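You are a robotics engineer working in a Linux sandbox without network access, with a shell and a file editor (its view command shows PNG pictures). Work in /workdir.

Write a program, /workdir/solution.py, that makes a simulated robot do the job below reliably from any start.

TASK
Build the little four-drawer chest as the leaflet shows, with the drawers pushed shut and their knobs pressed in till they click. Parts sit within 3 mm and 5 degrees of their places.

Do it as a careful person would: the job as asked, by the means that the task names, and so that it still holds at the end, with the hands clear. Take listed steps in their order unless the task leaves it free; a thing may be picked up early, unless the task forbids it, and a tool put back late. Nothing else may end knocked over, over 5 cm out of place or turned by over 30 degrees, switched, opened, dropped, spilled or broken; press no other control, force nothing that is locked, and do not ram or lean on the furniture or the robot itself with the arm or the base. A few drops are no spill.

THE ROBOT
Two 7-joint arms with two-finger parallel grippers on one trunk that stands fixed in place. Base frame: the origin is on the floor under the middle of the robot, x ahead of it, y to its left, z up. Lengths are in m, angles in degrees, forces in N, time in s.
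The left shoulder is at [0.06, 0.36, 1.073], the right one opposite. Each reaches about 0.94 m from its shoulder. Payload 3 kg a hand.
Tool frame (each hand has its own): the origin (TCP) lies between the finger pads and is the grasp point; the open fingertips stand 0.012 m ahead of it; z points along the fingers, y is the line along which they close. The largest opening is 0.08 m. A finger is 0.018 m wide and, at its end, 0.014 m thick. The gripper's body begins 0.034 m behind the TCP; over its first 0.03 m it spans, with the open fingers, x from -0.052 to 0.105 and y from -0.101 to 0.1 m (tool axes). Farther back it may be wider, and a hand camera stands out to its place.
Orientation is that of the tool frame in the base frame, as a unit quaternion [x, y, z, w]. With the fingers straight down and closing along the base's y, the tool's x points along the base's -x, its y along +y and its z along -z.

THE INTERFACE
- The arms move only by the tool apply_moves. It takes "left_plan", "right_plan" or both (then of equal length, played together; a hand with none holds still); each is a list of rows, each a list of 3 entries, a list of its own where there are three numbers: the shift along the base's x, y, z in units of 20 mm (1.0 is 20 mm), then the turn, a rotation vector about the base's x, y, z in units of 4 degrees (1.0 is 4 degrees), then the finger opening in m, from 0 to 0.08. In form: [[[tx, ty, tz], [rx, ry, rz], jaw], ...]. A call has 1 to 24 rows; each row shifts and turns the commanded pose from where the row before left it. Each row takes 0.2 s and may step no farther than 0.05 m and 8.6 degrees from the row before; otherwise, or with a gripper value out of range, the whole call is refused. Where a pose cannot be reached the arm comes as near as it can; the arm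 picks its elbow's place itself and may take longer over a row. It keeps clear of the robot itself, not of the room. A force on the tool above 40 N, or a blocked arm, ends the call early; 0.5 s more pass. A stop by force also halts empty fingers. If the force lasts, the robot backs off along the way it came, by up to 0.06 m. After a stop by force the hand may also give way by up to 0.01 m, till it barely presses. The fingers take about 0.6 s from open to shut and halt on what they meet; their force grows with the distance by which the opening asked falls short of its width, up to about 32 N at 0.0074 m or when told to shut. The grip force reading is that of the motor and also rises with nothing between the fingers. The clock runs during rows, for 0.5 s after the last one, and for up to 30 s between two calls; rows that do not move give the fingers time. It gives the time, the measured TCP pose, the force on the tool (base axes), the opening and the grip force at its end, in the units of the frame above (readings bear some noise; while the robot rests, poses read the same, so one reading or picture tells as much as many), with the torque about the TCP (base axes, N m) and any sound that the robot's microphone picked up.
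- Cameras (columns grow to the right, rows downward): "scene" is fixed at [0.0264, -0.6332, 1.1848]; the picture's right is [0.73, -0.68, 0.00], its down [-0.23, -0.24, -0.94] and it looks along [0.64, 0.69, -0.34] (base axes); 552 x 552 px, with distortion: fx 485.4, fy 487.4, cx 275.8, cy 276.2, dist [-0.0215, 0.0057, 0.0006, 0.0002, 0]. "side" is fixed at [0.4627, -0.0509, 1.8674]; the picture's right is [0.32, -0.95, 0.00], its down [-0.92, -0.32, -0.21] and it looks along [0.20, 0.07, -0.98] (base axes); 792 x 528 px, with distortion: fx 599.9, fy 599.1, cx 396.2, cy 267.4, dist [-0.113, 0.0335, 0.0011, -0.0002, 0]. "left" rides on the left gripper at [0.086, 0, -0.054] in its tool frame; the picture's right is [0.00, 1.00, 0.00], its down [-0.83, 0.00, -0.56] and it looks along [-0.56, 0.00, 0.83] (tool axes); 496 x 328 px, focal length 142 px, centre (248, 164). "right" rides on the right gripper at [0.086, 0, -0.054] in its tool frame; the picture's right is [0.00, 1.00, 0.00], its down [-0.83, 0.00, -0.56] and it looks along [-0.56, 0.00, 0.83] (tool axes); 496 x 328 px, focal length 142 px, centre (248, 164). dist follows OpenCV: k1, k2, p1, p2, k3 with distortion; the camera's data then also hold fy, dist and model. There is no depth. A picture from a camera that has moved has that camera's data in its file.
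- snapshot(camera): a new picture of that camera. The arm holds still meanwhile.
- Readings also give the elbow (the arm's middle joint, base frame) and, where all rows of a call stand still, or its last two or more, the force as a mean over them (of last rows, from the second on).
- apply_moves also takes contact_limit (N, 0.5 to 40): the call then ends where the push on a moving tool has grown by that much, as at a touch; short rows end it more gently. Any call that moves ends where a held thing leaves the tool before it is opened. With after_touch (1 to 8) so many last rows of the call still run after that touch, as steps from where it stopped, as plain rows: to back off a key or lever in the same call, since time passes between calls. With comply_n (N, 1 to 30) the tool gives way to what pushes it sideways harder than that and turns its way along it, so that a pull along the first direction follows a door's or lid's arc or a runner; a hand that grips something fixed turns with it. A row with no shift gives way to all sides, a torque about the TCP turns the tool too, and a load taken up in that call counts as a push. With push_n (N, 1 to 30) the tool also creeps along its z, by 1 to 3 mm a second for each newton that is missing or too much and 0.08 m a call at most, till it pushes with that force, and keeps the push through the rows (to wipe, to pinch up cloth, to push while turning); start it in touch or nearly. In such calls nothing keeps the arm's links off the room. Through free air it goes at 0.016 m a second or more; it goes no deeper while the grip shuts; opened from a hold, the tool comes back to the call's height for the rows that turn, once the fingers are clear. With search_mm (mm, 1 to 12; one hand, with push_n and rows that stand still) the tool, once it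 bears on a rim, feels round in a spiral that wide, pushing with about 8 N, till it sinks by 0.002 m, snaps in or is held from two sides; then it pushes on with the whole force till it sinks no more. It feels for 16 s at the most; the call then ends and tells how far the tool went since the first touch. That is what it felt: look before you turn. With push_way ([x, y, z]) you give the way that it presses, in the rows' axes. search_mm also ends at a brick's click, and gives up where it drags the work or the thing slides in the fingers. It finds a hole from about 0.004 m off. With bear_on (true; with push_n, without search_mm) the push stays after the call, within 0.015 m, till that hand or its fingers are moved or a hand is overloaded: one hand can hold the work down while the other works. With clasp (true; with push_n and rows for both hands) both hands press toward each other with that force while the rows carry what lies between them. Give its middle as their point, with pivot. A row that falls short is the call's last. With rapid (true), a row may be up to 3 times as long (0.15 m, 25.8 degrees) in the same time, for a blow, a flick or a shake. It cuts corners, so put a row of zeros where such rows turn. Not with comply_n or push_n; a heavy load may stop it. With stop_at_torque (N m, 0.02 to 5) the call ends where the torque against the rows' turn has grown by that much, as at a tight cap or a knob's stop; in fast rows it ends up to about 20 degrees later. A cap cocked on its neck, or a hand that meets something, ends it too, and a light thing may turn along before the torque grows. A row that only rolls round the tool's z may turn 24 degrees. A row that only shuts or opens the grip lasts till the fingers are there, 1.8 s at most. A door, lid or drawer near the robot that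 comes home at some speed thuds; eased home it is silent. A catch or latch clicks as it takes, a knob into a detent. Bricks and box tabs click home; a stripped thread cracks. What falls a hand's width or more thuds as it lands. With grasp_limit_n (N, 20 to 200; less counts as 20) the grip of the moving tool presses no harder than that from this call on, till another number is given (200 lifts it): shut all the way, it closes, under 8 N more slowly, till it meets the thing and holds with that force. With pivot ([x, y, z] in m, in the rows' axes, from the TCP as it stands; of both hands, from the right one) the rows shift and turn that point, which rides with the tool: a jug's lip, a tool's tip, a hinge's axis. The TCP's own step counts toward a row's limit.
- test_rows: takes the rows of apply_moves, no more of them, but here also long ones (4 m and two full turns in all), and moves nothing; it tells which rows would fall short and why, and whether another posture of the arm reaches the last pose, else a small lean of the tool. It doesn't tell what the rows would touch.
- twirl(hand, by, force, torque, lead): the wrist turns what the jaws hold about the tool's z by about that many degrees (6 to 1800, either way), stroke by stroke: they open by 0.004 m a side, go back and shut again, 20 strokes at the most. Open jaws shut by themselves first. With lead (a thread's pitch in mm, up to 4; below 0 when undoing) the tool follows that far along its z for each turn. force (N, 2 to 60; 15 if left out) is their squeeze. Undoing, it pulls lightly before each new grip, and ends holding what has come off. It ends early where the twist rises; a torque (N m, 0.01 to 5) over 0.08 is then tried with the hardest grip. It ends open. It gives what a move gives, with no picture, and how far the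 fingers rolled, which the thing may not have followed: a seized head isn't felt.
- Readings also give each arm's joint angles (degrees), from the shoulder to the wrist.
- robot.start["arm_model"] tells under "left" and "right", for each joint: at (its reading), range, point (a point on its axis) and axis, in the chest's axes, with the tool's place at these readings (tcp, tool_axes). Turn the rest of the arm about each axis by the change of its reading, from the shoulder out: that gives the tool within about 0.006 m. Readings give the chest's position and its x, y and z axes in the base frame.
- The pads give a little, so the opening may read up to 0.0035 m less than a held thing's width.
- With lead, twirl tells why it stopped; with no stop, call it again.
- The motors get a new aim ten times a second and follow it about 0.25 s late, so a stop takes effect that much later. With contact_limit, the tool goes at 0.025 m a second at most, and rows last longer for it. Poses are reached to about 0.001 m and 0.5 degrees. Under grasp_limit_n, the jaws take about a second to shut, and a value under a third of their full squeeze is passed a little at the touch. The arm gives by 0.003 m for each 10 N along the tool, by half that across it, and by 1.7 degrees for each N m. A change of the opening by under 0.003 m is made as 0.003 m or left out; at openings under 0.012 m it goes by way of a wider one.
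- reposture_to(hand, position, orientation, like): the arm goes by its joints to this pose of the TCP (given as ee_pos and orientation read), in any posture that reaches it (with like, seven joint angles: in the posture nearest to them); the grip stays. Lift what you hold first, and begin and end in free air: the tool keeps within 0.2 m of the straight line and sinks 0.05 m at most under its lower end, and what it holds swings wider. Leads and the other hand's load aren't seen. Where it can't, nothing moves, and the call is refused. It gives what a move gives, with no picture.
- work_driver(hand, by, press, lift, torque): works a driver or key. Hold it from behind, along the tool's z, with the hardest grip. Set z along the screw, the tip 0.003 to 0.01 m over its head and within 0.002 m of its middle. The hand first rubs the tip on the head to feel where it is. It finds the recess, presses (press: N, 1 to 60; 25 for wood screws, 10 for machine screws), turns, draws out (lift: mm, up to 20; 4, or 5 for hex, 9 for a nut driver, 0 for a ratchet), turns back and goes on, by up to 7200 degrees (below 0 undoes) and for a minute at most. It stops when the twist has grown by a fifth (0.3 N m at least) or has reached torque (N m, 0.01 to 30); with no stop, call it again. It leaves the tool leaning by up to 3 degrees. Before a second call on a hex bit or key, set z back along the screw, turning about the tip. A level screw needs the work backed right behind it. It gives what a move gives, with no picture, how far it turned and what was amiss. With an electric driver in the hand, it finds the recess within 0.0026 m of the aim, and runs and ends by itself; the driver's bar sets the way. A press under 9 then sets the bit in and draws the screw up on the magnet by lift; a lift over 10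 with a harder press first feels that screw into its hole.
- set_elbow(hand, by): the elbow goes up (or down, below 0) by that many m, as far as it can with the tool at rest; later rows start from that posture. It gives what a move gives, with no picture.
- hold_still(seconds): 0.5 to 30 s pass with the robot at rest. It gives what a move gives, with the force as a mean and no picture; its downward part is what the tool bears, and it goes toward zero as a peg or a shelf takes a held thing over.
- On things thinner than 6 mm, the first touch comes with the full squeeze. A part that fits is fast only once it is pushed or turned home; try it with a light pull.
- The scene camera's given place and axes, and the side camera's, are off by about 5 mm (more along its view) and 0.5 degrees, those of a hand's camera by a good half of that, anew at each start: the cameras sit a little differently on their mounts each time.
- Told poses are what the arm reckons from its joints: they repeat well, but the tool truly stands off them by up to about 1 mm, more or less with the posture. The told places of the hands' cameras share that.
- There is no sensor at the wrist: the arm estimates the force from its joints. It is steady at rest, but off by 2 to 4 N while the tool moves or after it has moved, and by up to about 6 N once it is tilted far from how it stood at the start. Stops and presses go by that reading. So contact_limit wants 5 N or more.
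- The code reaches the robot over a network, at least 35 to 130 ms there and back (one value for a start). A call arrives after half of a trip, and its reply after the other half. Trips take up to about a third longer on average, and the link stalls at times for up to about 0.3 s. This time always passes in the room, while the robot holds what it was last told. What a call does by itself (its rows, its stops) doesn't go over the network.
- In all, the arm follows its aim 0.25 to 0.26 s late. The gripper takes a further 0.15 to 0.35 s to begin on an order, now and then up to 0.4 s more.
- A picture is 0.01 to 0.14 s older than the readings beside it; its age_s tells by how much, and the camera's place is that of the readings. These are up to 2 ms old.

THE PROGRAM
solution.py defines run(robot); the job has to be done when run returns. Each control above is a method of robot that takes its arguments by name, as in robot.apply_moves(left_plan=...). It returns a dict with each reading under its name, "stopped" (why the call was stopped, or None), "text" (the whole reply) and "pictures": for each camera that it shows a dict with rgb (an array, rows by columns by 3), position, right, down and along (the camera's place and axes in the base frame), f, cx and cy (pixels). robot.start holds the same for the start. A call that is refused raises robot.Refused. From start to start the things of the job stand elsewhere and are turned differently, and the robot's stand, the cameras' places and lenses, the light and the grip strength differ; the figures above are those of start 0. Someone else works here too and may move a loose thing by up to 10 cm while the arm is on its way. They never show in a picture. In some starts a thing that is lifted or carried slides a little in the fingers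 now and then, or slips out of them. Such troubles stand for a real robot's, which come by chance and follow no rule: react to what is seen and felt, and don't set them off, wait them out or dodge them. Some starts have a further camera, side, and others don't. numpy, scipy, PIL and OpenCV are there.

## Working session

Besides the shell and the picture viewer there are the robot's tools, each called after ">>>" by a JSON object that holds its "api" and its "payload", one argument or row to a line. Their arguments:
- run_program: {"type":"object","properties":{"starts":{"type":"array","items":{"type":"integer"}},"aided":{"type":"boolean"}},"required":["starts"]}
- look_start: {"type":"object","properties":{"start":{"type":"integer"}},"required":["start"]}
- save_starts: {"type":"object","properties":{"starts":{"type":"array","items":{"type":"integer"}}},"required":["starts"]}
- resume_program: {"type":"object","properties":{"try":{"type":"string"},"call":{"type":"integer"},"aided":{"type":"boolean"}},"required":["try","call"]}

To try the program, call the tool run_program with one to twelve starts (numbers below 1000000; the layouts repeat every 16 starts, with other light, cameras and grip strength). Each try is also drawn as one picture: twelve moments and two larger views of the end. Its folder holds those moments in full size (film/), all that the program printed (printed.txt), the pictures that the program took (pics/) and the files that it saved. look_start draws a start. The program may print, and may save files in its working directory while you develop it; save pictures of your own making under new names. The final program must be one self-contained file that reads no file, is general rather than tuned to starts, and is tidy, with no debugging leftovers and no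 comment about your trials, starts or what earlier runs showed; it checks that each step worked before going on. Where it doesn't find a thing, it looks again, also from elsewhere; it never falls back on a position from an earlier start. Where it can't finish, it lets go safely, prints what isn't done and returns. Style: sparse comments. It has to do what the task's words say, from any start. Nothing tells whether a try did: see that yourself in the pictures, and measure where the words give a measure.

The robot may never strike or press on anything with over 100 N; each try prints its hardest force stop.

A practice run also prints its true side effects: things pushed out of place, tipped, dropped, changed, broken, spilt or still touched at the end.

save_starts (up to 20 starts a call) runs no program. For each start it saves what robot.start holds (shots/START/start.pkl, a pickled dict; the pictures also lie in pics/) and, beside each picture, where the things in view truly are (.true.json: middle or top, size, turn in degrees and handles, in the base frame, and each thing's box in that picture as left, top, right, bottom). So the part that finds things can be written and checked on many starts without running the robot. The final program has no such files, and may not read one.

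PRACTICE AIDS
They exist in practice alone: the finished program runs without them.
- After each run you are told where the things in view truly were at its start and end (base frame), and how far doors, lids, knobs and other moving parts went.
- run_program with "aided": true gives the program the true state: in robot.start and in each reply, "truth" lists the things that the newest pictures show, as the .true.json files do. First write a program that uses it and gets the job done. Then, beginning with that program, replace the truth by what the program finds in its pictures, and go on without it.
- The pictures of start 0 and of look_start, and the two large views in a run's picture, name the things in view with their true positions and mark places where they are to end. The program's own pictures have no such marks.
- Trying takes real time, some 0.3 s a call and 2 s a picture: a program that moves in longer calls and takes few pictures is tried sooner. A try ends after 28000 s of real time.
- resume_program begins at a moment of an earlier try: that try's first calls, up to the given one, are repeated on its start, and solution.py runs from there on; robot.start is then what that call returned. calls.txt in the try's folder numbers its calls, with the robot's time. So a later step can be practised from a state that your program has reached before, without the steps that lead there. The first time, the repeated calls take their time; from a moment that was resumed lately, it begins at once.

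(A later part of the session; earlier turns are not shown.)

```bash
cd /workdir; cat src/h_mover.py src/g_world.py
```

```text
# ---------------------------------------------------------------- moving among the things

REST_POSTURE = np.radians([0, -6, 0, 130, 0, 55, 0])
HAND_BODY = [(-24, 24, -105, 105, -106, -33), (-55, -20, -19, 19, -83, -39), (20, 90, -15, 15, -101, -60),
             (74, 96, -14, 14, -62, -45), (80, 107, -14, 14, -80, -57), (-48, 48, -48, 48, -230, -106)]


@functools.lru_cache(None)
def hand_shape(jaw_mm):
    j = jaw_mm / 2
    finger = [(-9, 9, j, j + 14.5, -6, 12.4), (-10.5, 10.5, j + 2, j + 20, -14, -6), (-11, 11, j + 6, j + 26, -36, -14)]
    return Shape(finger + [(a, b, -d, -c, e, f) for a, b, c, d, e, f in finger] + HAND_BODY, step=4)


def hand_at(T, jaw):
    return Thing("hand", hand_shape(round(jaw / MM)), T)


def clear(poses, jaw, things, margin=MM, held=None):
    """Whether the hand, and what it holds, keeps off the things at all these poses."""
    movers = [hand_at(np.eye(4), jaw)] + [held] * bool(held)
    return not any(touch(m.shape, T @ m.pose, t.shape, t.pose, margin) for T in poses for m in movers for t in things)


def stretch(arm, T):
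    """How far the wrist is from the shoulder with the tool at T."""
    return np.linalg.norm(move(T, (0, 0, -0.21)) - arm.chain.shoulder)


def in_range(arm, poses):
    return all(stretch(arm, T) < 0.81 for T in poses)


class Mover:
    """Picks arms, postures and routes. An option is (arm, the tool poses it has to follow, a note for the caller)."""

    def __init__(self, robot):
        self.robot, self.world = robot, World()
        self.arms = make_arms(robot, self.world.bench)
        self.steadying = None

    def obstacles(self, arm, *but):
        other = arm.other
        return self.world.obstacles(*but) + [hand_at(other.pose, other.jaw)] * (other is self.steadying)

    def nearest_arms(self, *poses):
        return sorted(self.arms, key=lambda arm: max(np.linalg.norm(T[:3, 3] - arm.chain.shoulder) for T in poses))

    def home(self, arm):
        heading, (x, y, _) = yaw_of(self.world.bench.pose), arm.chain.shoulder
        return flat(x, y, self.world.level + 0.33, heading) @ tool_at((0.35, 0, 0.02), 0)

    def aloft(self, arm, T):
        """A pose over T that has room for a change of posture: high, off the leaflet and not too near the shoulder."""
        bench = self.world.bench.pose
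        x, y, _ = move(inv(bench), T[:3, 3])
        if arm.other is self.steadying:
            y = (y + move(inv(bench), self.home(arm)[:3, 3])[1]) / 2
        poses = [frame(move(bench, (x, y, 0.32)), T[:3, :3]) for x in np.arange(min(x, 0.1), 0.2, 0.02)]
        return next((pose for pose in poses if stretch(arm, pose) > 0.27), poses[-1])

    def routes(self, arm, B):
        """Ways to B that keep clear of things: across at the level of either end, or as little above it as may be."""
        A, things, jaw = arm.pose, self.obstacles(arm), max(arm.jaw, arm.width)
        d, levels = between(A, B), sorted((A[2, 3], B[2, 3]), reverse=True)
        inward, along = self.world.bench.pose[:3, :2].T
        bends = [inward * (inward @ d[:3]), along * (along @ d[:3]), d[:3] / 2 - 0.08 * inward]
        halves = [np.r_[bend, d[3:] / 2] for bend in bends]
        if apart(A, B)[1] > 170:
            halves += [np.r_[bend, d[3:] / 2 - np.pi * unit(d[3:])] for bend in [d[:3] / 2] + bends]
        for margin, low in itertools.product((0.011, 0.002), levels[:1 + int(abs(d[2]) > 0.03)]):
            vias = [[]] + [[nudged(A, half)] for half in halves]
            for z in np.arange(low, max(low + 0.01, self.world.level + 0.42), 0.012):
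                if not vias or z > low + 0.01 and not clear([at_height(A, z), at_height(B, z)], jaw, things, 0):
                    break
                blocked = []
                for via in vias:
                    legs = [at_height(T, z) for T in [A, *via, B]]
                    checked = [A] * int(z < A[2, 3]) + legs + [B] * int(z < B[2, 3])
                    if clear(sampled(checked, 0.015, 8), jaw, things, margin, arm.held):
                        yield legs + [B]
                    else:
                        blocked.append(via)
                vias = blocked

    def route(self, arm, B, may_strain=True):
        """A way to B that the arm can follow, if possible with ease."""
        strained = []
        for way in self.routes(arm, B):
            if self.ease(arm, [arm.pose] + way, arm.joints[None])[0] <= 0:
                strained.append(way)
            elif arm.can_follow(*way):
                return way
        return next((way for way in strained if may_strain and arm.can_follow(*way)), None)

    def try_travel(self, arm, T, jaw=None, may_strain=True):
        way = self.route(arm, T, may_strain)
        if way:
            arm.go(*way, pace=0.03 if arm.held else 0.045, jaw=jaw)
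        off, angle = apart(arm.pose, T)
        return off < 0.006 and angle < 3

    def travel(self, arm, T):
        if not self.try_travel(arm, T):
            raise Trouble(f"the {arm.hand} hand did not get to its place")

    def retire(self, arm):
        home = self.home(arm)
        if arm is not self.steadying and apart(arm.pose, home)[0] > 0.03:
            arm.raise_elbow()
            if not self.try_travel(arm, home, may_strain=False) and not arm.held:
                self.reposture(arm, home, REST_POSTURE)

    def swing_up(self, arm):
        """Lifts the hand by turning the whole arm about its shoulder, which no limit of the wrist can hinder."""
        shoulder, way = arm.chain.shoulder, [arm.pose]
        axis = unit(np.cross(arm.pose[:3, 3] - shoulder, UP))
        step = frame(shoulder, Rotation.from_rotvec(0.06 * axis).as_matrix()) @ frame(-shoulder)
        while way[-1][2, 3] < self.world.level + 0.26 and len(way) < 20:
            way.append(step @ way[-1])
        if clear(way, arm.width, self.obstacles(arm), 0.005) and arm.can_follow(*way):
            return not arm.go(*way)["stopped"]

    def reposture(self, arm, T, like):
        here, home = arm.pose, self.home(arm)[:3, 3]
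        places = (home, (home + here[:3, 3]) / 2 + 0.07 * UP)
        starts = [self.aloft(arm, here)] + [frame(p, here[:3, :3]) for p in places]
        try:
            if any(self.try_travel(arm, start, may_strain=False) for start in starts) or self.swing_up(arm):
                leeway = arm.leeway(np.linspace(arm.joints, like, 9))
                return leeway.min() >= min(0, leeway[0]) and bool(arm.reposture(T, like))
        except Trouble:
            return False

    def ease(self, arm, poses, q):
        """For each posture at the first pose: its least margin, in degrees, while it follows the poses."""
        things = self.world.obstacles(self.world.leaflet)
        worst = np.full(len(q), 25.0)
        for T in sampled(poses, 0.08, 20)[1:] or poses:
            alive = worst > 0
            if not alive.any():
                break
            q = q.copy()
            q[alive], reached, joints = arm.chain.solve(T, q[alive], 5)
            forearm = np.linspace(joints[:, 3], joints[:, 5], 4, axis=1)
            room = np.min([t.shape.distance(move(inv(t.pose), forearm)) for t in things], (0, 2)) - 0.07
            elbow = np.min([joints[:, 3, 2] - arm.chain.shoulder[2] + 0.06, 0.115 - arm.chain.swing(joints),
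                            arm.leeway(q[alive]) - 0.01], 0)
            twist = 75 - np.degrees(np.abs(q[alive, 2]))
            worst[alive] = np.min([worst[alive], arm.chain.margin(q[alive]), twist, room * 500, elbow * 200], 0) * reached
        return worst

    def postures(self, arm, poses):
        """Postures at the first pose from which the arm can follow the poses, the easiest first."""
        if not in_range(arm, poses):
            return []
        seeds = np.random.default_rng(0).uniform(*arm.chain.limits.T, (32, 7)) * (0.3, 0.5, 0.2, 1, 1, 0.8, 1)
        seeds[:, 0] += np.arctan2(*(poses[0][:2, 3] - arm.chain.shoulder[:2])[::-1])
        q, reached, _ = arm.chain.solve(poses[0], seeds, 30)
        q = q[reached & (np.abs(q[:, 2]) < 1.2)]
        ease = self.ease(arm, poses[:1] + poses, q)
        kept = []
        for i in np.argsort(10 * np.abs(q[:, 2]) + 2 * np.abs(q[:, 4]) - ease):
            if ease[i] > 3 and all(np.abs(q[i] - other).max() > 0.5 for other in kept):
                kept.append(q[i])
        return kept

    def can_do(self, arm, poses):
        way = self.route(arm, poses[0])
        return way is not None and arm.can_follow(*way, *poses[1:])

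    def choose(self, options):
        """The first option that its arm can follow, after a change of posture if need be; None if there is none."""
        later = []
        for arm in set(self.arms) - {self.steadying}:
            arm.raise_elbow()
        for option in options:
            arm, poses, _ = option
            if not in_range(arm, poses):
                continue
            levels = (max(arm.pose[2, 3], self.world.level + 0.18), poses[0][2, 3] + 0.03)
            ways = ([arm.pose, at_height(arm.pose, z), at_height(poses[0], z)] + poses for z in levels)
            if any(self.ease(arm, way, arm.joints[None])[0] > 3 for way in ways):
                self.retire(arm.other)
                if self.can_do(arm, poses):
                    return option
            later.append(option)
            if len(later) % 6 == 0 and (option := self.choose_posture(later[-6:])):
                return option
        return self.choose_posture(later[len(later) // 6 * 6:])

    def choose_posture(self, options):
        for option in options:
            arm, poses, _ = option
            high = self.aloft(arm, poses[0])
            for q in [] if arm.held else self.postures(arm, [high] + poses)[:2]:
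                self.retire(arm.other)
                if self.reposture(arm, high, q) and self.can_do(arm, poses):
                    return option


# ---------------------------------------------------------------- the bench and what is on it

FACING = turn("z", -90)
GOOD = 0.45
DOWEL_SEATS = [mm(x, 0, 104) for x in (-PITCH, PITCH)]
DRAWER_SEATS = [mm(x, -3.5, z) for z in (22, 73) for x in (-PITCH / 2, PITCH / 2)]
KNOB_SEAT = mm(0, -52, 22)


class Part(Thing):
    """A part of the chest; seat is its pose on the plinth, home its pose on the rack or board that holds it."""

    def __init__(self, name, shape, seat=None, holder=None, home=None):
        super().__init__(name, shape)
        self.seat, self.holder, self.home = seat, holder, home
        self.fitted, self.origin, self.gripped = False, None, None


class World:
    def __init__(self):
        self.bench, self.leaflet = Thing("bench", BENCH), Thing("leaflet", BENCH)
        self.rack, self.board = rack, board = Thing("rack", RACK), Thing("board", BOARD)
        self.chest = Part("plinth", PLINTH, np.eye(4))
        self.panels = [Part("left side panel", LEFT_SIDE, mm(-PITCH, 3, 14), rack, mm(-99, -82, 9)),
                       Part("right side panel", RIGHT_SIDE, mm(PITCH, 3, 14), rack, mm(31, -82, 9)),
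                       Part("middle panel", MIDDLE, mm(0, -3.5, 14), rack, mm(-34, -85, 9)),
                       Part("back panel", BACK, mm(0, 47.3, 22), rack, mm(106, -70, 9) @ turn("z", 90))]
        self.dowels = [Part("dowel", DOWEL) for _ in DOWEL_SEATS]
        self.top = Part("top", TOP, mm(0, 0, 118))
        self.drawers = [Part("drawer", DRAWER, None, board, mm(x, 47, 9)) for x in COLUMNS]
        self.knobs = [Part("knob", KNOB, None, board, mm(x - 0.6, -79, 18)) for x in COLUMNS]
        self.parts = [self.chest, *self.panels, *self.dowels, self.top, *self.drawers, *self.knobs]
        self.walls = joined([(PLINTH, np.eye(4))] + [(part.shape, part.seat) for part in self.panels])
        self.carcass = joined([(self.walls, np.eye(4)), (TOP, self.top.seat)])

    @property
    def level(self):
        return self.bench.pose[2, 3]

    @property
    def scene(self):
        """Everything with a known pose that can hide something."""
        return [t for t in [self.rack, self.board] + self.parts if t.pose is not None]

    @property
    def fitted(self):
        return [part for part in self.parts if part.fitted]

    def obstacles(self, *but):
        return [t for t in self.scene + [self.bench, self.leaflet] if t.pose is not None and not t.hand and t not in but]

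    def ground(self, point):
        """The height of the flat surface under a point."""
        for plate in (self.rack, self.board):
            p = move(inv(plate.pose), point)
            if (np.abs(p[:2]) < plate.shape.high[:2]).all():
                return plate.pose[2, 3] + 9 * MM
        return self.level

    def stood(self, pose, shape):
        """The pose raised or lowered till the shape rests on the surface under its middle."""
        return raised(pose, self.ground(move(pose, shape.middle)) - move(pose, shape.points)[:, 2].min())

    def vacant(self, part, pose, margin=-2.5 * MM):
        core = move(pose, 0.75 * part.shape.points + 0.25 * part.shape.middle)
        return not any(touch(part.shape, pose, t.shape, t.pose, margin)
                       or t in self.parts and t.shape.distance(move(inv(t.pose), core)).min() == 0
                       for t in self.obstacles(part, self.leaflet, *self.fitted * (part is self.chest)))

    def attach(self, part, seat):
        """Notes the part as fitted. Those of the carcass become one shape with the plinth."""
        part.seat, part.fitted, part.hand = seat, True, None
        if part.holder is not self.board:
            part.pose = None
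            built = [(p.shape, p.seat) for p in self.fitted if p.holder is not self.board]
            self.chest.shape = joined([(PLINTH, np.eye(4))] + built)
        self.follow_chest()

    def follow_chest(self):
        for part in self.drawers + self.knobs:
            if part.fitted:
                part.pose = self.chest.pose @ part.seat

    def chart(self, views, scene=()):
        return Chart(views, self.bench.pose, (-0.04, 0.42, -0.56, 0.56), scene=scene)

    def best_views(self, views, thing):
        points, others = move(thing.pose, thing.shape.points[::7]), [t for t in self.scene if t is not thing]
        return sorted(views, key=lambda v: -v.sees(points, others).sum() / apart(v.camera, thing.pose)[0] ** 2)[:4]

    def choose(self, views, thing, poses, spread=ON_BENCH, enough=GOOD):
        """Gives the thing the best matching of the poses, or none."""
        outcomes = [(0.0, None)]
        for thing.pose in poses:
            fit(self.best_views(views, thing), {thing: spread}, self.scene)
            outcomes.append((thing.match * thing.count / (thing.count + 15), thing.pose))
        thing.match, thing.pose = max(outcomes, key=lambda o: o[0])
        if thing.match < enough:
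            thing.pose = None
        return thing.pose is not None

    def find_fixtures(self, views):
        """Finds rack and board, each as one shape with the parts that it holds."""
        chart, found = self.chart(views), []
        for plate in (self.rack, self.board):
            stored = [(part.shape, part.home) for part in self.parts if part.holder is plate]
            loaded = Thing(plate.name, joined([(plate.shape, np.eye(4))] + stored, 3))
            poses = [T for _, T in chart.scan(loaded.shape, np.eye(4), np.arange(-115, -64, 1.5), 3)]
            self.choose(views, loaded, poses, sigmas(20, 20, 5, 0, 0, 10), 0.3)
            found.append(loaded)
        if all(loaded.pose is not None for loaded in found):
            self.rack.pose, self.board.pose = (loaded.pose for loaded in found)
            self.set_level((self.rack.pose[2, 3] + self.board.pose[2, 3]) / 2)
            return True

    def set_level(self, z):
        self.bench.pose = at_height(self.bench.pose, z)
        for thing in self.scene:
            thing.pose = self.stood(thing.pose, thing.shape) if thing in self.parts else at_height(thing.pose, z)

    def find_leaflet(self, views):
        """The leaflet as steps that lean back from its white foot."""
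        chart = Chart(views, self.bench.pose, (0.28, 0.46, -0.56, 0.56), 4 * MM, self.scene)
        light = chart.blend(0, lambda picture: picture.min(2, keepdims=True), 0.1)[..., 0]
        white = ndimage.binary_opening(light > 0.75 * np.percentile(light, 96), iterations=2)
        cells = chart.corner + np.argwhere(white & (white.sum(1, keepdims=True) > 25)) * chart.cell
        if len(cells):
            front, y = cells[:, 0].min(), np.median(cells[:, 1])
            boxes = [(front + 0.3 * z, 0.6, y - 0.33, y + 0.33, z, z + 0.03) for z in np.arange(0, 0.3, 0.03)]
            self.leaflet.shape, self.leaflet.pose = Shape(np.array(boxes) / MM, step=12), self.bench.pose

    def find_by_edges(self, views, part):
        chart, poses = self.chart(views), []
        for lift in (0, 9):
            for score, T in chart.scan(part.shape, mm(0, 0, lift), np.arange(0, 360, 3), 12):
                if abs(self.ground(T[:3, 3]) - T[2, 3]) < 2 * MM and self.vacant(part, T, -5 * MM):
                    poses.append((score, T))
        poses = [T @ turn("z", a) for _, T in sorted(poses, key=lambda p: -p[0])[:3] for a in (0, 180)]
        poses += [T for T in [part.origin] if T is not None and self.vacant(part, T)]
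        poses = [T for T in poses if part.pose is None or T[:3, 0] @ part.pose[:3, 0] > 0]
        if self.choose(views, part, poses) and part.shape is PLINTH and self.slot_contrast(views) < 0:
            self.choose(views, part, [part.pose @ turn("z", 180)])
        return part.pose is not None

    def slot_contrast(self, views):
        """The plinth's slots are darker than its face, so this is below 0 if it is taken the wrong way round."""
        spots = np.array([(x + dx, y + dy, 22) for x, y in ((0, -46.7), (-PITCH, 53.2), (PITCH, 53.2))
                          for dx in (-3, 0, 3) for dy in (-1, 0, 1)]) * MM
        slots, faces = (move(self.chest.pose, spots * (a, a, 1)) for a in (1, -1))
        total = count = 0
        for view in views:
            dark, light = (np.log(view.sample(view.project(p)[None]).mean(2)[0].clip(0) + 5) for p in (slots, faces))
            weight = view.sees(slots + MM * UP, self.scene) * view.sees(faces + MM * UP, self.scene)
            weight = weight / apart(view.camera, self.chest.pose)[0] ** 4
            total, count = total + weight @ (light - dark), count + weight.sum()
        return total / (count + 1e-6)

    def find_dowel(self, views, dowel):
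        """Dowels are too thin for a scan of edges: it takes pale spots with a bright top, and fits the edges there."""
        others = [part for part in self.obstacles(dowel) if part in self.parts]
        chart, outcomes = self.chart(views, others), [(0.075, None)]
        for lift in (0, 0.009):
            body = np.minimum(*(chart.blend(lift + z, paleness) for z in (0.018, 0.028)))
            score = cv2.GaussianBlur(np.sqrt(body * chart.blend(lift + 0.03, glint)), (0, 0), 1)
            score -= np.maximum(*(cv2.morphologyEx(score, cv2.MORPH_OPEN, np.ones(n)) for n in ((1, 13), (13, 1))))
            score -= 2 * ndimage.median_filter(score, 15)
            for cell in peaks(score, 7, 20):
                dowel.pose = frame(chart.points(cell, lift)[0])
                room = min(part.shape.distance(move(inv(part.pose) @ dowel.pose, DOWEL.middle / 2)) for part in others)
                grounds = [self.ground(p) for p in move(dowel.pose, DOWEL.points[::6])]
                if score[tuple(cell)] > 0.09 and room > 5 * MM and np.abs(grounds - dowel.pose[2, 3]).min() < 2 * MM:
                    locate(self.best_views(views, dowel), dowel, sigmas(6, 6, 0, 0, 0, 0), self.scene)
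                    worth = score[tuple(cell)] * dowel.match * dowel.count / (dowel.count + 15)
                    if self.vacant(dowel, raised(dowel.pose, 4 * MM), -1.5 * MM):
                        outcomes.append((worth, dowel.pose))
        dowel.match, dowel.pose = max(outcomes, key=lambda o: o[0])
        return dowel.pose is not None

    def find_knob(self, views, knob):
        """Knobs shine too much for a scan of edges: it matches their plan with what has the colour of brass."""
        chart = self.chart(views, [part for part in self.obstacles(knob) if part in self.parts])
        outcomes, yaws = [(0.1, None)], np.arange(0, 360, 7.5)
        grid = np.mgrid[-22:22.1:0.5, -22:22.1:0.5, 0:1].reshape(3, -1).T * MM
        for lift in (0, 0.009):
            brass, scores = chart.blend(lift + 0.009, brassiness)[..., 0], []
            for yaw in yaws:
                spots = move(turn("z", -yaw), grid)[:, None]
                plan = ((spots > KNOB.solids[..., 0]) & (spots < KNOB.solids[..., 1])).all(2).any(1).reshape(89, 89)
                plan = cv2.GaussianBlur(plan.astype(np.float32), (0, 0), 2)[::4, ::4]
                rim = cv2.dilate(plan, np.ones((7, 7))) - plan
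                scores.append(cv2.filter2D(brass, -1, plan / plan.sum() - rim / rim.sum()))
            best = np.max(scores, 0)
            for i, j in peaks(best, 9, 12):
                yaw = yaws[np.argmax([score[i, j] for score in scores])]
                pose = frame(chart.points((i, j), lift + 0.009)[0], self.bench.pose[:3, :3]) @ turn("z", yaw)
                if abs(self.ground(pose[:3, 3]) - self.level - lift) < 2 * MM and self.vacant(knob, pose):
                    outcomes.append((best[i, j], pose))
        knob.match, knob.pose = max(outcomes, key=lambda o: o[0])
        return knob.pose is not None

    def find(self, views, part):
        return {DOWEL: self.find_dowel, KNOB: self.find_knob}.get(part.shape, self.find_by_edges)(views, part)

    def take_stock(self, views, eyes):
        """Finds the parts, then refines them together with the cameras. Returns those not found."""
        stored = [part for part in self.parts if part.holder]
        for part in stored:
            part.pose = part.holder.pose @ part.home
        for part in (self.chest, self.top):
            self.find_by_edges(views, part)
        for lift in (2, 2, 0):
            free = {thing: sigmas(2, 2, lift, 0, 0, 1) for thing in self.scene}
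            fit(views, free | {eye: sigmas(1, 1, 1, 0.3, 0.3, 0.3) for eye in eyes}, reaches=(2, 1.2))
            sunk = [p.pose[2, 3] - self.stood(p.pose, p.shape)[2, 3] for p in self.scene if p in self.parts]
            self.set_level((self.rack.pose[2, 3] + self.board.pose[2, 3]) / 2 + np.median(sunk))
        for dowel in self.dowels:
            self.find_dowel(views, dowel)
        self.find_leaflet(views)
        return [part for part in self.parts if part.pose is None]
```

```bash
cd /workdir; cat src/a_base.py src/b_shapes.py src/c_parts.py src/e_kin.py src/f_arm.py
```

```text
"""Builds the four-drawer chest. Parts are found by fitting their edges to the hand cameras' pictures."""
import copy
import functools
import itertools
import re
from collections import namedtuple

import cv2
import numpy as np
from scipy import fft, linalg, ndimage
from scipy.spatial import cKDTree
from scipy.spatial.transform import Rotation

MM = 0.001
UP = np.array([0.0, 0.0, 1.0])
HANDS = ("left", "right")


# ---------------------------------------------------------------- frames

def frame(p=(0, 0, 0), R=None):
    T = np.eye(4)
    T[:3, 3] = p
    if R is not None:
        T[:3, :3] = R
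    return T


def mm(x, y, z):
    return frame(np.array([x, y, z]) * MM)


def turn(axis, degrees):
    return frame(R=Rotation.from_euler(axis, degrees, degrees=True).as_matrix())


def inv(T):
    return frame(-T[:3, :3].T @ T[:3, 3], T[:3, :3].T)


def move(T, points):
    return np.asarray(points) @ T[:3, :3].T + T[:3, 3]


def shifted(T, d):
    return frame(d) @ T


def nudged(T, step):
    """T shifted by step[:3] and turned about its own origin by step[3:], in its parent's axes."""
    return frame(T[:3, 3] + step[:3], Rotation.from_rotvec(step[3:]).as_matrix() @ T[:3, :3])


def between(A, B):
    return np.r_[B[:3, 3] - A[:3, 3], Rotation.from_matrix(B[:3, :3] @ A[:3, :3].T).as_rotvec()]


def apart(A, B):
    d = between(A, B)
    return np.linalg.norm(d[:3]), np.degrees(np.linalg.norm(d[3:]))


def yaw_of(T):
    return np.degrees(np.arctan2(T[1, 0], T[0, 0]))


def flat(x, y, z, yaw):
    return frame((x, y, z)) @ turn("z", yaw)


def wrap(degrees):
    return (degrees + 180) % 360 - 180


def unit(v):
    return v / np.maximum(np.linalg.norm(v, axis=-1, keepdims=True), 1e-12)


# ---------------------------------------------------------------- shapes

class Shape:
    """Boxes (x0, x1, y0, y1, z0, z1), rods and hole rims (axis, centre, radius[, half length]), bare lines. In mm."""

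    def __init__(self, boxes=(), rods=(), holes=(), wires=(), step=2.0):
        self.given_rods, self.given_holes = rods, holes
        self.boxes = np.array(boxes, float).reshape(-1, 3, 2) * MM
        self.rods = [(a, np.array(c) * MM, r * MM, h * MM) for a, c, r, h in rods]
        lines = self._box_edges(step * MM)
        for axis, centre, radius, half in self.rods:
            for sign in (-1, 1):
                end = np.eye(3)[axis] * sign
                lines.append(self._ring(axis, centre + end * half, radius, end, 1))
        for axis, centre, radius in holes:
            centre, side = np.array(centre) * MM, np.eye(3)[axis]
            out = -side if self.holds(centre[None] + side * 2e-4)[0] else side
            lines.append(self._ring(axis, centre, radius * MM, out, 0))
        for a, b in np.array(wires) * MM:
            lines.append((np.linspace(a, b, 8), np.tile(unit(b - a), (8, 1)), np.zeros((8, 3))))
        self.points, self.tangents, self.outward = (np.vstack([l[i] for l in lines]) for i in range(3))
        self.line = np.concatenate([np.full(len(l[0]), i) for i, l in enumerate(lines)])
        self.low, self.high = self.points.min(0), self.points.max(0)
        halves = [(c, np.where(np.arange(3) == a, h, r)) for a, c, r, h in self.rods]
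        self.solids = np.vstack([self.boxes] + [np.c_[c - h, c + h][None] for c, h in halves])
        self.middle, self.radius = (self.low + self.high) / 2, np.linalg.norm(self.high - self.low) / 2

    @staticmethod
    def _ring(axis, centre, radius, end, bulge):
        a = np.linspace(0, 2 * np.pi, 24, endpoint=False)[:, None]
        u, v = np.eye(3)[(axis + 1) % 3], np.eye(3)[(axis + 2) % 3]
        radial = np.cos(a) * u + np.sin(a) * v
        return centre + radius * radial, np.cos(a) * v - np.sin(a) * u, end + bulge * radial

    def _box_edges(self, step):
        spans = {}
        for box, axis in itertools.product(self.boxes, range(3)):
            for a, b in itertools.product(box[(axis + 1) % 3], box[(axis + 2) % 3]):
                spans.setdefault((axis, round(a, 6), round(b, 6)), []).extend(box[axis])
        lines = []
        for (axis, a, b), ends in spans.items():
            t, u, v = np.eye(3)[[axis, (axis + 1) % 3, (axis + 2) % 3]]
            count = max(1, int(round((max(ends) - min(ends)) / step)))
            along = min(ends) + (np.arange(count) + 0.503) / count * (max(ends) - min(ends))
            points = along[:, None] * t + a * u + b * v
            corners = np.array([u + v, u - v, v - u, -u - v])
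            filled = np.array([self.holds(points + 5e-5 * c) for c in corners]).T
            keep = filled.sum(1) % 2 == 1
            if keep.any():
                lines.append((points[keep], np.tile(t, (keep.sum(), 1)), -(filled @ corners)[keep]))
        return lines

    def holds(self, points):
        p = points[:, None]
        return ((p > self.boxes[..., 0]) & (p < self.boxes[..., 1])).all(2).any(1)

    def near(self, points, margin):
        p = points[((points > self.low - margin) & (points < self.high + margin)).all(1)][:, None]
        return ((p > self.solids[..., 0] - margin) & (p < self.solids[..., 1] + margin)).all(2).any()

    def distance(self, points):
        """From points to the shape's bounding box."""
        return np.linalg.norm(points - np.clip(points, self.low, self.high), axis=-1)

    def outline(self, eye):
        """Edge samples as seen from eye: the fixed ones and the rods' two sides."""
        parts = [(self.points, self.tangents, self.outward, self.line)]
        for i, (axis, centre, radius, half) in enumerate(self.rods):
            t = np.eye(3)[axis]
            across = (eye - centre) * (1 - t)
            lean = min(radius / np.linalg.norm(across), 1.0)
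            along = np.linspace(-half, half, max(3, int(2 * half / MM)))[1:-1, None] * t
            for sign in (-1, 1):
                out = lean * unit(across) + sign * np.sqrt(1 - lean ** 2) * np.cross(t, unit(across))
                parts.append((centre + radius * out + along, np.tile(t, (len(along), 1)),
                              np.tile(out, (len(along), 1)), np.full(len(along), 900 + 2 * i + (sign > 0))))
        return [np.concatenate(column) for column in zip(*parts)]

    def hides(self, eye, points):
        hidden = boxes_hide(self.boxes, eye, points)
        for axis, centre, radius, half in self.rods:
            side = np.arange(3) != axis
            o, d = eye - centre, points - eye + 1e-12
            a, b = (d[:, side] ** 2).sum(1), d[:, side] @ o[side]
            root = np.sqrt(np.maximum(b * b - a * (o[side] @ o[side] - radius ** 2), 0))
            caps = (np.array([[-half], [half]]) - o[axis]) / d[:, axis]
            near, far = np.maximum((-b - root) / a, caps.min(0)), np.minimum((root - b) / a, caps.max(0))
            hidden |= (near < far) & (near < 1) & (far > 0)
        return hidden


def boxes_hide(boxes, eye, points):
    t = (boxes[None] - eye[:, None]) / (points - eye + 1e-12)[:, None, :, None]
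    near, far = np.minimum(t[..., 0], t[..., 1]).max(2), np.maximum(t[..., 0], t[..., 1]).min(2)
    return ((near < far) & (near < 1) & (far > 0)).any(1)


def touch(a, A, b, B, margin=0.0):
    """Whether shape a at pose A comes within margin of shape b at pose B."""
    X = inv(A) @ B
    if a.distance(move(X, b.middle)) > b.radius + 2 * abs(margin):
        return False
    return a.near(move(X, b.points), margin) or b.near(move(inv(X), a.points), margin)


def mirrored(boxes):
    return [(-b[1], -b[0]) + tuple(b[2:]) for b in boxes]


def joined(members, step=2.0):
    """One shape of several, each given with a pose that is square to the axes."""
    boxes, rods, holes = [], [], []
    for shape, T in members:
        boxes += [np.sort(move(T, box.T), 0).T.ravel().round(6) / MM for box in shape.boxes]
        for kept, given in ((rods, shape.given_rods), (holes, shape.given_holes)):
            kept += [(np.abs(T[:3, axis]).argmax(), move(T, np.array(centre) * MM) / MM, *sizes)
                     for axis, centre, *sizes in given]
    return Shape(boxes, rods, holes, step=step)


# Parts in their own axes: x to the right as seen from the chest's front, y to the back, z up from the foot.
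PITCH = 67.3
SLOT_WALLS = [(6.25, PITCH - 6.25, -50.25, 56.25, 14, 22), (PITCH + 6.25, 92, -50.25, 56.25, 14, 22)]
PLINTH = Shape([(-92, 92, -72, 72, 0, 14), (-92, 92, -72, -50.25, 14, 22), (-92, 92, 56.25, 72, 14, 22),
                (-6.25, 6.25, 43.25, 56.25, 14, 22)] + SLOT_WALLS + mirrored(SLOT_WALLS))
SIDE_BOXES = [(-6, 6, -53, 41, 0, 104), (-6, 1, 41, 47.6, 0, 104), (-6, 6, 47.6, 53, 0, 104), (6, 12, -50, 40, 54, 59)]
LEFT_SIDE = Shape(SIDE_BOXES, holes=[(2, (0, -3, 104), 4.25)])
RIGHT_SIDE = Shape(mirrored(SIDE_BOXES), holes=[(2, (0, -3, 104), 4.25)])
MIDDLE = Shape([(-6, 6, -46.5, 46.5, 0, 104), (-12, 12, -43.5, 46.5, 54, 59)])
BACK = Shape([(-65.5, 65.5, -3, 3, 0, 95.5)])
DOWEL = Shape(rods=[(2, (0, 0, 15), 4, 13.9), (2, (0, 0, 15), 2.9, 15)])
DOWEL_HOLE = Shape(holes=[(2, (0, 0, 14.1), 4.25)], wires=[((x, -35, 14.1), (x, 35, 14.1)) for x in (-6, 6)])
TOP = Shape([(-86, 86, -60, 60, 0, 14)], rods=[(0, (0, 0, 31), 7, 39)],
            holes=[(2, (-PITCH, 0, 14), 4.25), (2, (PITCH, 0, 14), 4.25)])
DRAWER_WALL = [(22.5, 27, -37.5, 46.5, 0, 43.5)]
DRAWER = Shape([(-27, 27, -46.5, -37.5, 0, 43.5), (-22.5, 22.5, 42, 46.5, 0, 40.5), (-22.5, 22.5, -37.5, 42, 0, 4)]
               + DRAWER_WALL + mirrored(DRAWER_WALL), holes=[(1, (0, -46.5, 22), 3)])
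KNOB = Shape(rods=[(1, (0, -6.7, 0), 9, 6), (1, (0, 2.3, 0), 5, 3), (1, (0, 9, 0), 3, 3.7)])

RAILS = [(x + a, x + b, -123, -44, 9, 35) for x in (-99, -34, 31.5) for a, b in ((-12, -6.5), (6.5, 12))]
RACK = Shape([(-144, 145, -155, 155, 0, 9), (94, 130, 30, 130, 9, 21), (98, 103, -115, -25, 9, 35.5),
              (109.6, 114.6, -115, -25, 9, 35.5)] + RAILS, step=4)
BOARD = Shape([(-138, 138, -123.5, 123.5, 0, 9)], step=4)
BENCH = Shape([(-25, 600, -650, 650, -40, 0)], step=8)
COLUMNS = (-109.5, -36.5, 36.5, 109.5)

# ---------------------------------------------------------------- kinematics

class Chain:
    """An arm's joints, from the robot's own arm model."""

    def __init__(self, model, chest):
        self.points = move(chest, np.array(model["point"]))
        self.axes = unit(np.array(model["axis"])) @ chest[:3, :3].T
        self.zero = np.radians(model["at"])
        self.limits = np.radians(model["range"])
        self.tool = chest @ frame(model["tcp"], Rotation.from_matrix(np.array(model["tool_axes"]).T).as_matrix())
        self.shoulder = self.points[1]
        self.cross = np.array([np.cross(np.eye(3), a) for a in self.axes])

    def forward(self, q):
        """For postures (n, 7) in radians: the tool's axes and place, and each joint's point and axis."""
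        R, p = np.tile(np.eye(3), (len(q), 1, 1)), np.zeros((len(q), 3))
        points, axes = [], []
        for point, axis, K, a in zip(self.points, self.axes, self.cross, (q - self.zero).T[..., None, None]):
            points.append(R @ point + p)
            axes.append(R @ axis)
            R = R @ (np.eye(3) + np.sin(a) * K + (1 - np.cos(a)) * (K @ K))
            p = points[-1] - R @ point
        return R @ self.tool[:3, :3], R @ self.tool[:3, 3] + p, np.stack(points, 1), np.stack(axes, 1)

    def solve(self, T, q, rounds):
        """Postures near q (n, 7) that reach T, eased off the joints' limits, and which of them do."""
        low, high = self.limits[:, 0] + 0.45, self.limits[:, 1] - 0.45
        for left in range(rounds, -7, -1):
            R, p, points, axes = self.forward(q)
            error = np.c_[T[:3, 3] - p, 0.3 * Rotation.from_matrix(T[:3, :3] @ R.transpose(0, 2, 1)).as_rotvec()]
            size = np.linalg.norm(error, axis=1)
            if left == -6 or left < 3 and ((size < 1e-3) | (size > 0.02)).all():
                return q, size < 2e-3, points
            J = np.concatenate([np.cross(axes, p[:, None] - points), 0.3 * axes], 2)
            ease = 0.1 * (np.clip(q, low, high) - q - 0.1 * q * (np.arange(7) == 2))[:, None] * (left > 2)
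            error = error * np.minimum(1, 0.12 / (size + 1e-9))[:, None] - (ease @ J)[:, 0]
            step = J @ np.linalg.solve(J.transpose(0, 2, 1) @ J + 2e-4 * np.eye(6), error[..., None])
            q = np.clip(q + step[..., 0] + ease[:, 0], *self.limits.T)

    @staticmethod
    def swing(points):
        """How far the elbow stands to one side, from the joints' points."""
        shoulder, elbow, wrist = points[:, 1], points[:, 3], points[:, 5]
        return np.abs(((elbow - shoulder) * unit(np.cross(UP, wrist - shoulder))).sum(1))

    def margin(self, q):
        """Degrees left to the nearest joint limit or to the stretched elbow."""
        return np.degrees(np.minimum(np.minimum(q - self.limits[:, 0], self.limits[:, 1] - q).min(1),
                                     q[:, 3] - np.radians(27)))


# ---------------------------------------------------------------- arms

OPEN = 0.08
DOWN = np.diag([-1.0, 1.0, -1.0, 1.0])
NICHE = (-0.59, 0.51)  # the bench's y at which an arm's joints meet the walls


class Trouble(Exception):
    """A step went wrong; missing is the part that has to be looked for again, if any."""

    def __init__(self, message, missing=None):
        super().__init__(message)
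        self.missing = missing


def tool_at(p, heading, tilt=0, flip=False):
    """Fingers down, leaning by tilt toward heading; the camera is behind them, or ahead if flipped."""
    return frame(p) @ turn("z", heading) @ turn("y", -tilt) @ turn("z", 180 * flip) @ DOWN


def raised(T, dz):
    return shifted(T, UP * dz)


def at_height(T, z):
    return raised(T, z - T[2, 3])


def sampled(poses, length, degrees):
    """The poses with more of them in between, at most so far apart."""
    dense = [poses[0]]
    for A, B in zip(poses, poses[1:]):
        off, angle = apart(A, B)
        count, d = int(np.ceil(max(off / length, angle / degrees))), between(A, B)
        dense += [nudged(A, d * (i + 1) / count) for i in range(count)]
    return dense


class Arm:
    def __init__(self, robot, hand, state, bench):
        self.robot, self.hand, self.state, self.bench = robot, hand, state, bench
        chest = frame(state["chest position"], np.array(state["chest axes"]).T)
        self.chain = Chain(state["arm_model"][hand], chest)
        self.eye = Eye(hand)
        self.jaw = OPEN
        self.other = self.held = self.grip_used = None
        self.clicks = 0
        self.aim = self.pose

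    def reading(self, name):
        return np.array(self.state[f"{self.hand}_{name}"])

    @property
    def pose(self):
        return frame(self.reading("ee_pos"), Rotation.from_quat(self.reading("orientation")).as_matrix())

    @property
    def force(self):
        return self.reading("wrist_force")

    @property
    def width(self):
        return float(self.reading("gripper_width"))

    @property
    def joints(self):
        return np.radians(self.reading("joint angles"))

    def call(self, control, **arguments):
        try:
            reply = getattr(self.robot, control)(**arguments)
        except self.robot.Refused as refusal:
            self.aim = self.pose
            raise Trouble(f"the robot refused a move: {refusal}")
        self.state.update(reply)
        off, angle = apart(self.aim, self.pose)
        if reply["stopped"] or "push_n" in arguments or off > 1.3 * MM or angle > 0.7:
            self.aim = self.pose
        self.clicks += bool(re.search("heard:.*(snap|click)", reply["text"]))
        if self.held and ("left the tool" in (reply["stopped"] or "") or self.width < 2 * MM):
            part, self.held = self.held, None
            part.pose, part.hand = self.pose @ part.pose, None
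            raise Trouble(f"the {part.name} slipped out of the fingers", part)
        return reply

    def row(self, step):
        return [[float(v) / 0.02 for v in step[:3]], [float(v) / 4 for v in np.degrees(step[3:])], float(self.jaw)]

    def leeway(self, q):
        """For postures (n, 7): how far the arm is from the walls."""
        y = move(inv(self.bench.pose), self.chain.forward(q)[2][:, 2:])[..., 1]
        return np.minimum(y - NICHE[0], NICHE[1] - y).min(1)

    def safe_rows(self, steps):
        """How many of the steps can be played without the elbow drifting to a wall."""
        q, T, doubt = self.joints[None], self.aim, 0
        for count, step in enumerate(steps):
            if step.any():
                T, before = nudged(T, step), self.leeway(q)[0]
                q = self.chain.solve(T, q, 3)[0]
                doubt += np.linalg.norm(step * (1, 1, 1, 0.25, 0.25, 0.25)) * (0.1 if self.chain.margin(q)[0] > 12 else 0.6)
                if self.leeway(q)[0] < min(doubt, before - 0.5 * MM):
                    return count
        return len(steps)

    def play(self, steps, **options):
        steps, start = steps or [np.zeros(6)], self.aim
        while steps:
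            count = self.safe_rows(steps[:24])
            if count < min(3, len(steps)):
                self.call("set_elbow", hand=self.hand, by=0.25)
                count = self.safe_rows(steps[:24])
            if not count:
                raise Trouble(f"the {self.hand} elbow is too near the wall")
            rows, steps = steps[:count], steps[count:]
            self.aim = functools.reduce(nudged, rows, self.aim)
            reply = self.call("apply_moves", **{self.hand + "_plan": [self.row(step) for step in rows]}, **options)
            if reply["stopped"]:
                break
        if apart(start, self.aim)[0] > 0.03:
            self.aim = nudged(self.aim, between(self.aim, self.pose) / 2)
        return reply

    def steps(self, poses, pace):
        """Eased steps through the poses, each at most pace long."""
        steps, here = [], self.aim
        for T in poses:
            d, here = between(here, T), T
            size = max(np.linalg.norm(d[:3]) / pace, np.degrees(np.linalg.norm(d[3:])) / 8)
            if size < 1e-3 and len(poses) > 1:
                continue
            share = np.ones(max(1, int(np.ceil(size))))
            if len(share) > 1:
                share = np.r_[0.35, share[1:], 0.65, 0.25]
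            steps += [d * s for s in share / share.sum()] + [np.zeros(6)] * int(size > 1)
        return steps

    def go(self, *poses, pace=0.04, jaw=None, **options):
        if jaw is not None:
            self.jaw = jaw
        for way in (poses, poses[-1:]):
            reply = self.play(self.steps(way, pace), **options)
            off, angle = apart(self.pose, poses[-1])
            if reply["stopped"] or off > 0.01 or off < 1.3 * MM and angle < 0.7:
                break
        return reply

    def shift(self, d, pace=0.015, **options):
        rows = max(1, int(np.ceil(np.linalg.norm(d) / pace)))
        return self.play([np.r_[d / rows, 0, 0, 0]] * rows, **options)

    def feel(self, d, limit=6):
        """Moves by d unless the hand touches something first; tells whether it did."""
        return bool(self.shift(d, 0.005, contact_limit=limit)["stopped"])

    def press(self, way, force, rows=4, **options):
        self.rest(rows, push_n=force, push_way=[float(v) for v in way], **options)

    def rest(self, rows=2, **options):
        return self.play([np.zeros(6)] * rows, **options)

    def grip(self, jaw, **options):
        self.jaw = jaw
        self.rest(1, **options)
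        return self.width

    def look(self):
        picture = self.robot.snapshot(camera=self.hand)["pictures"][self.hand]
        return View(picture, self.eye, self.width, self.other.pose)

    def raise_elbow(self):
        """Brings the elbow back up if it has drifted to one side."""
        if self.chain.swing(self.chain.forward(self.joints[None])[2])[0] > 0.09:
            self.call("set_elbow", hand=self.hand, by=0.25)

    def can_follow(self, *poses):
        chain = (self.aim,) + poses
        rows = [self.row(between(A, B)) for A, B in zip(chain, poses)]
        try:
            return "fall short" not in self.robot.test_rows(**{self.hand + "_plan": rows})["text"]
        except self.robot.Refused:
            return False

    def reposture(self, T, like):
        return self.call("reposture_to", hand=self.hand, position=T[:3, 3].tolist(),
                         orientation=Rotation.from_matrix(T[:3, :3]).as_quat().tolist(), like=np.degrees(like).tolist())


def make_arms(robot, bench):
    state = dict(robot.start)
    left, right = (Arm(robot, hand, state, bench) for hand in HANDS)
    left.other, right.other = right, left
    return left, right
```

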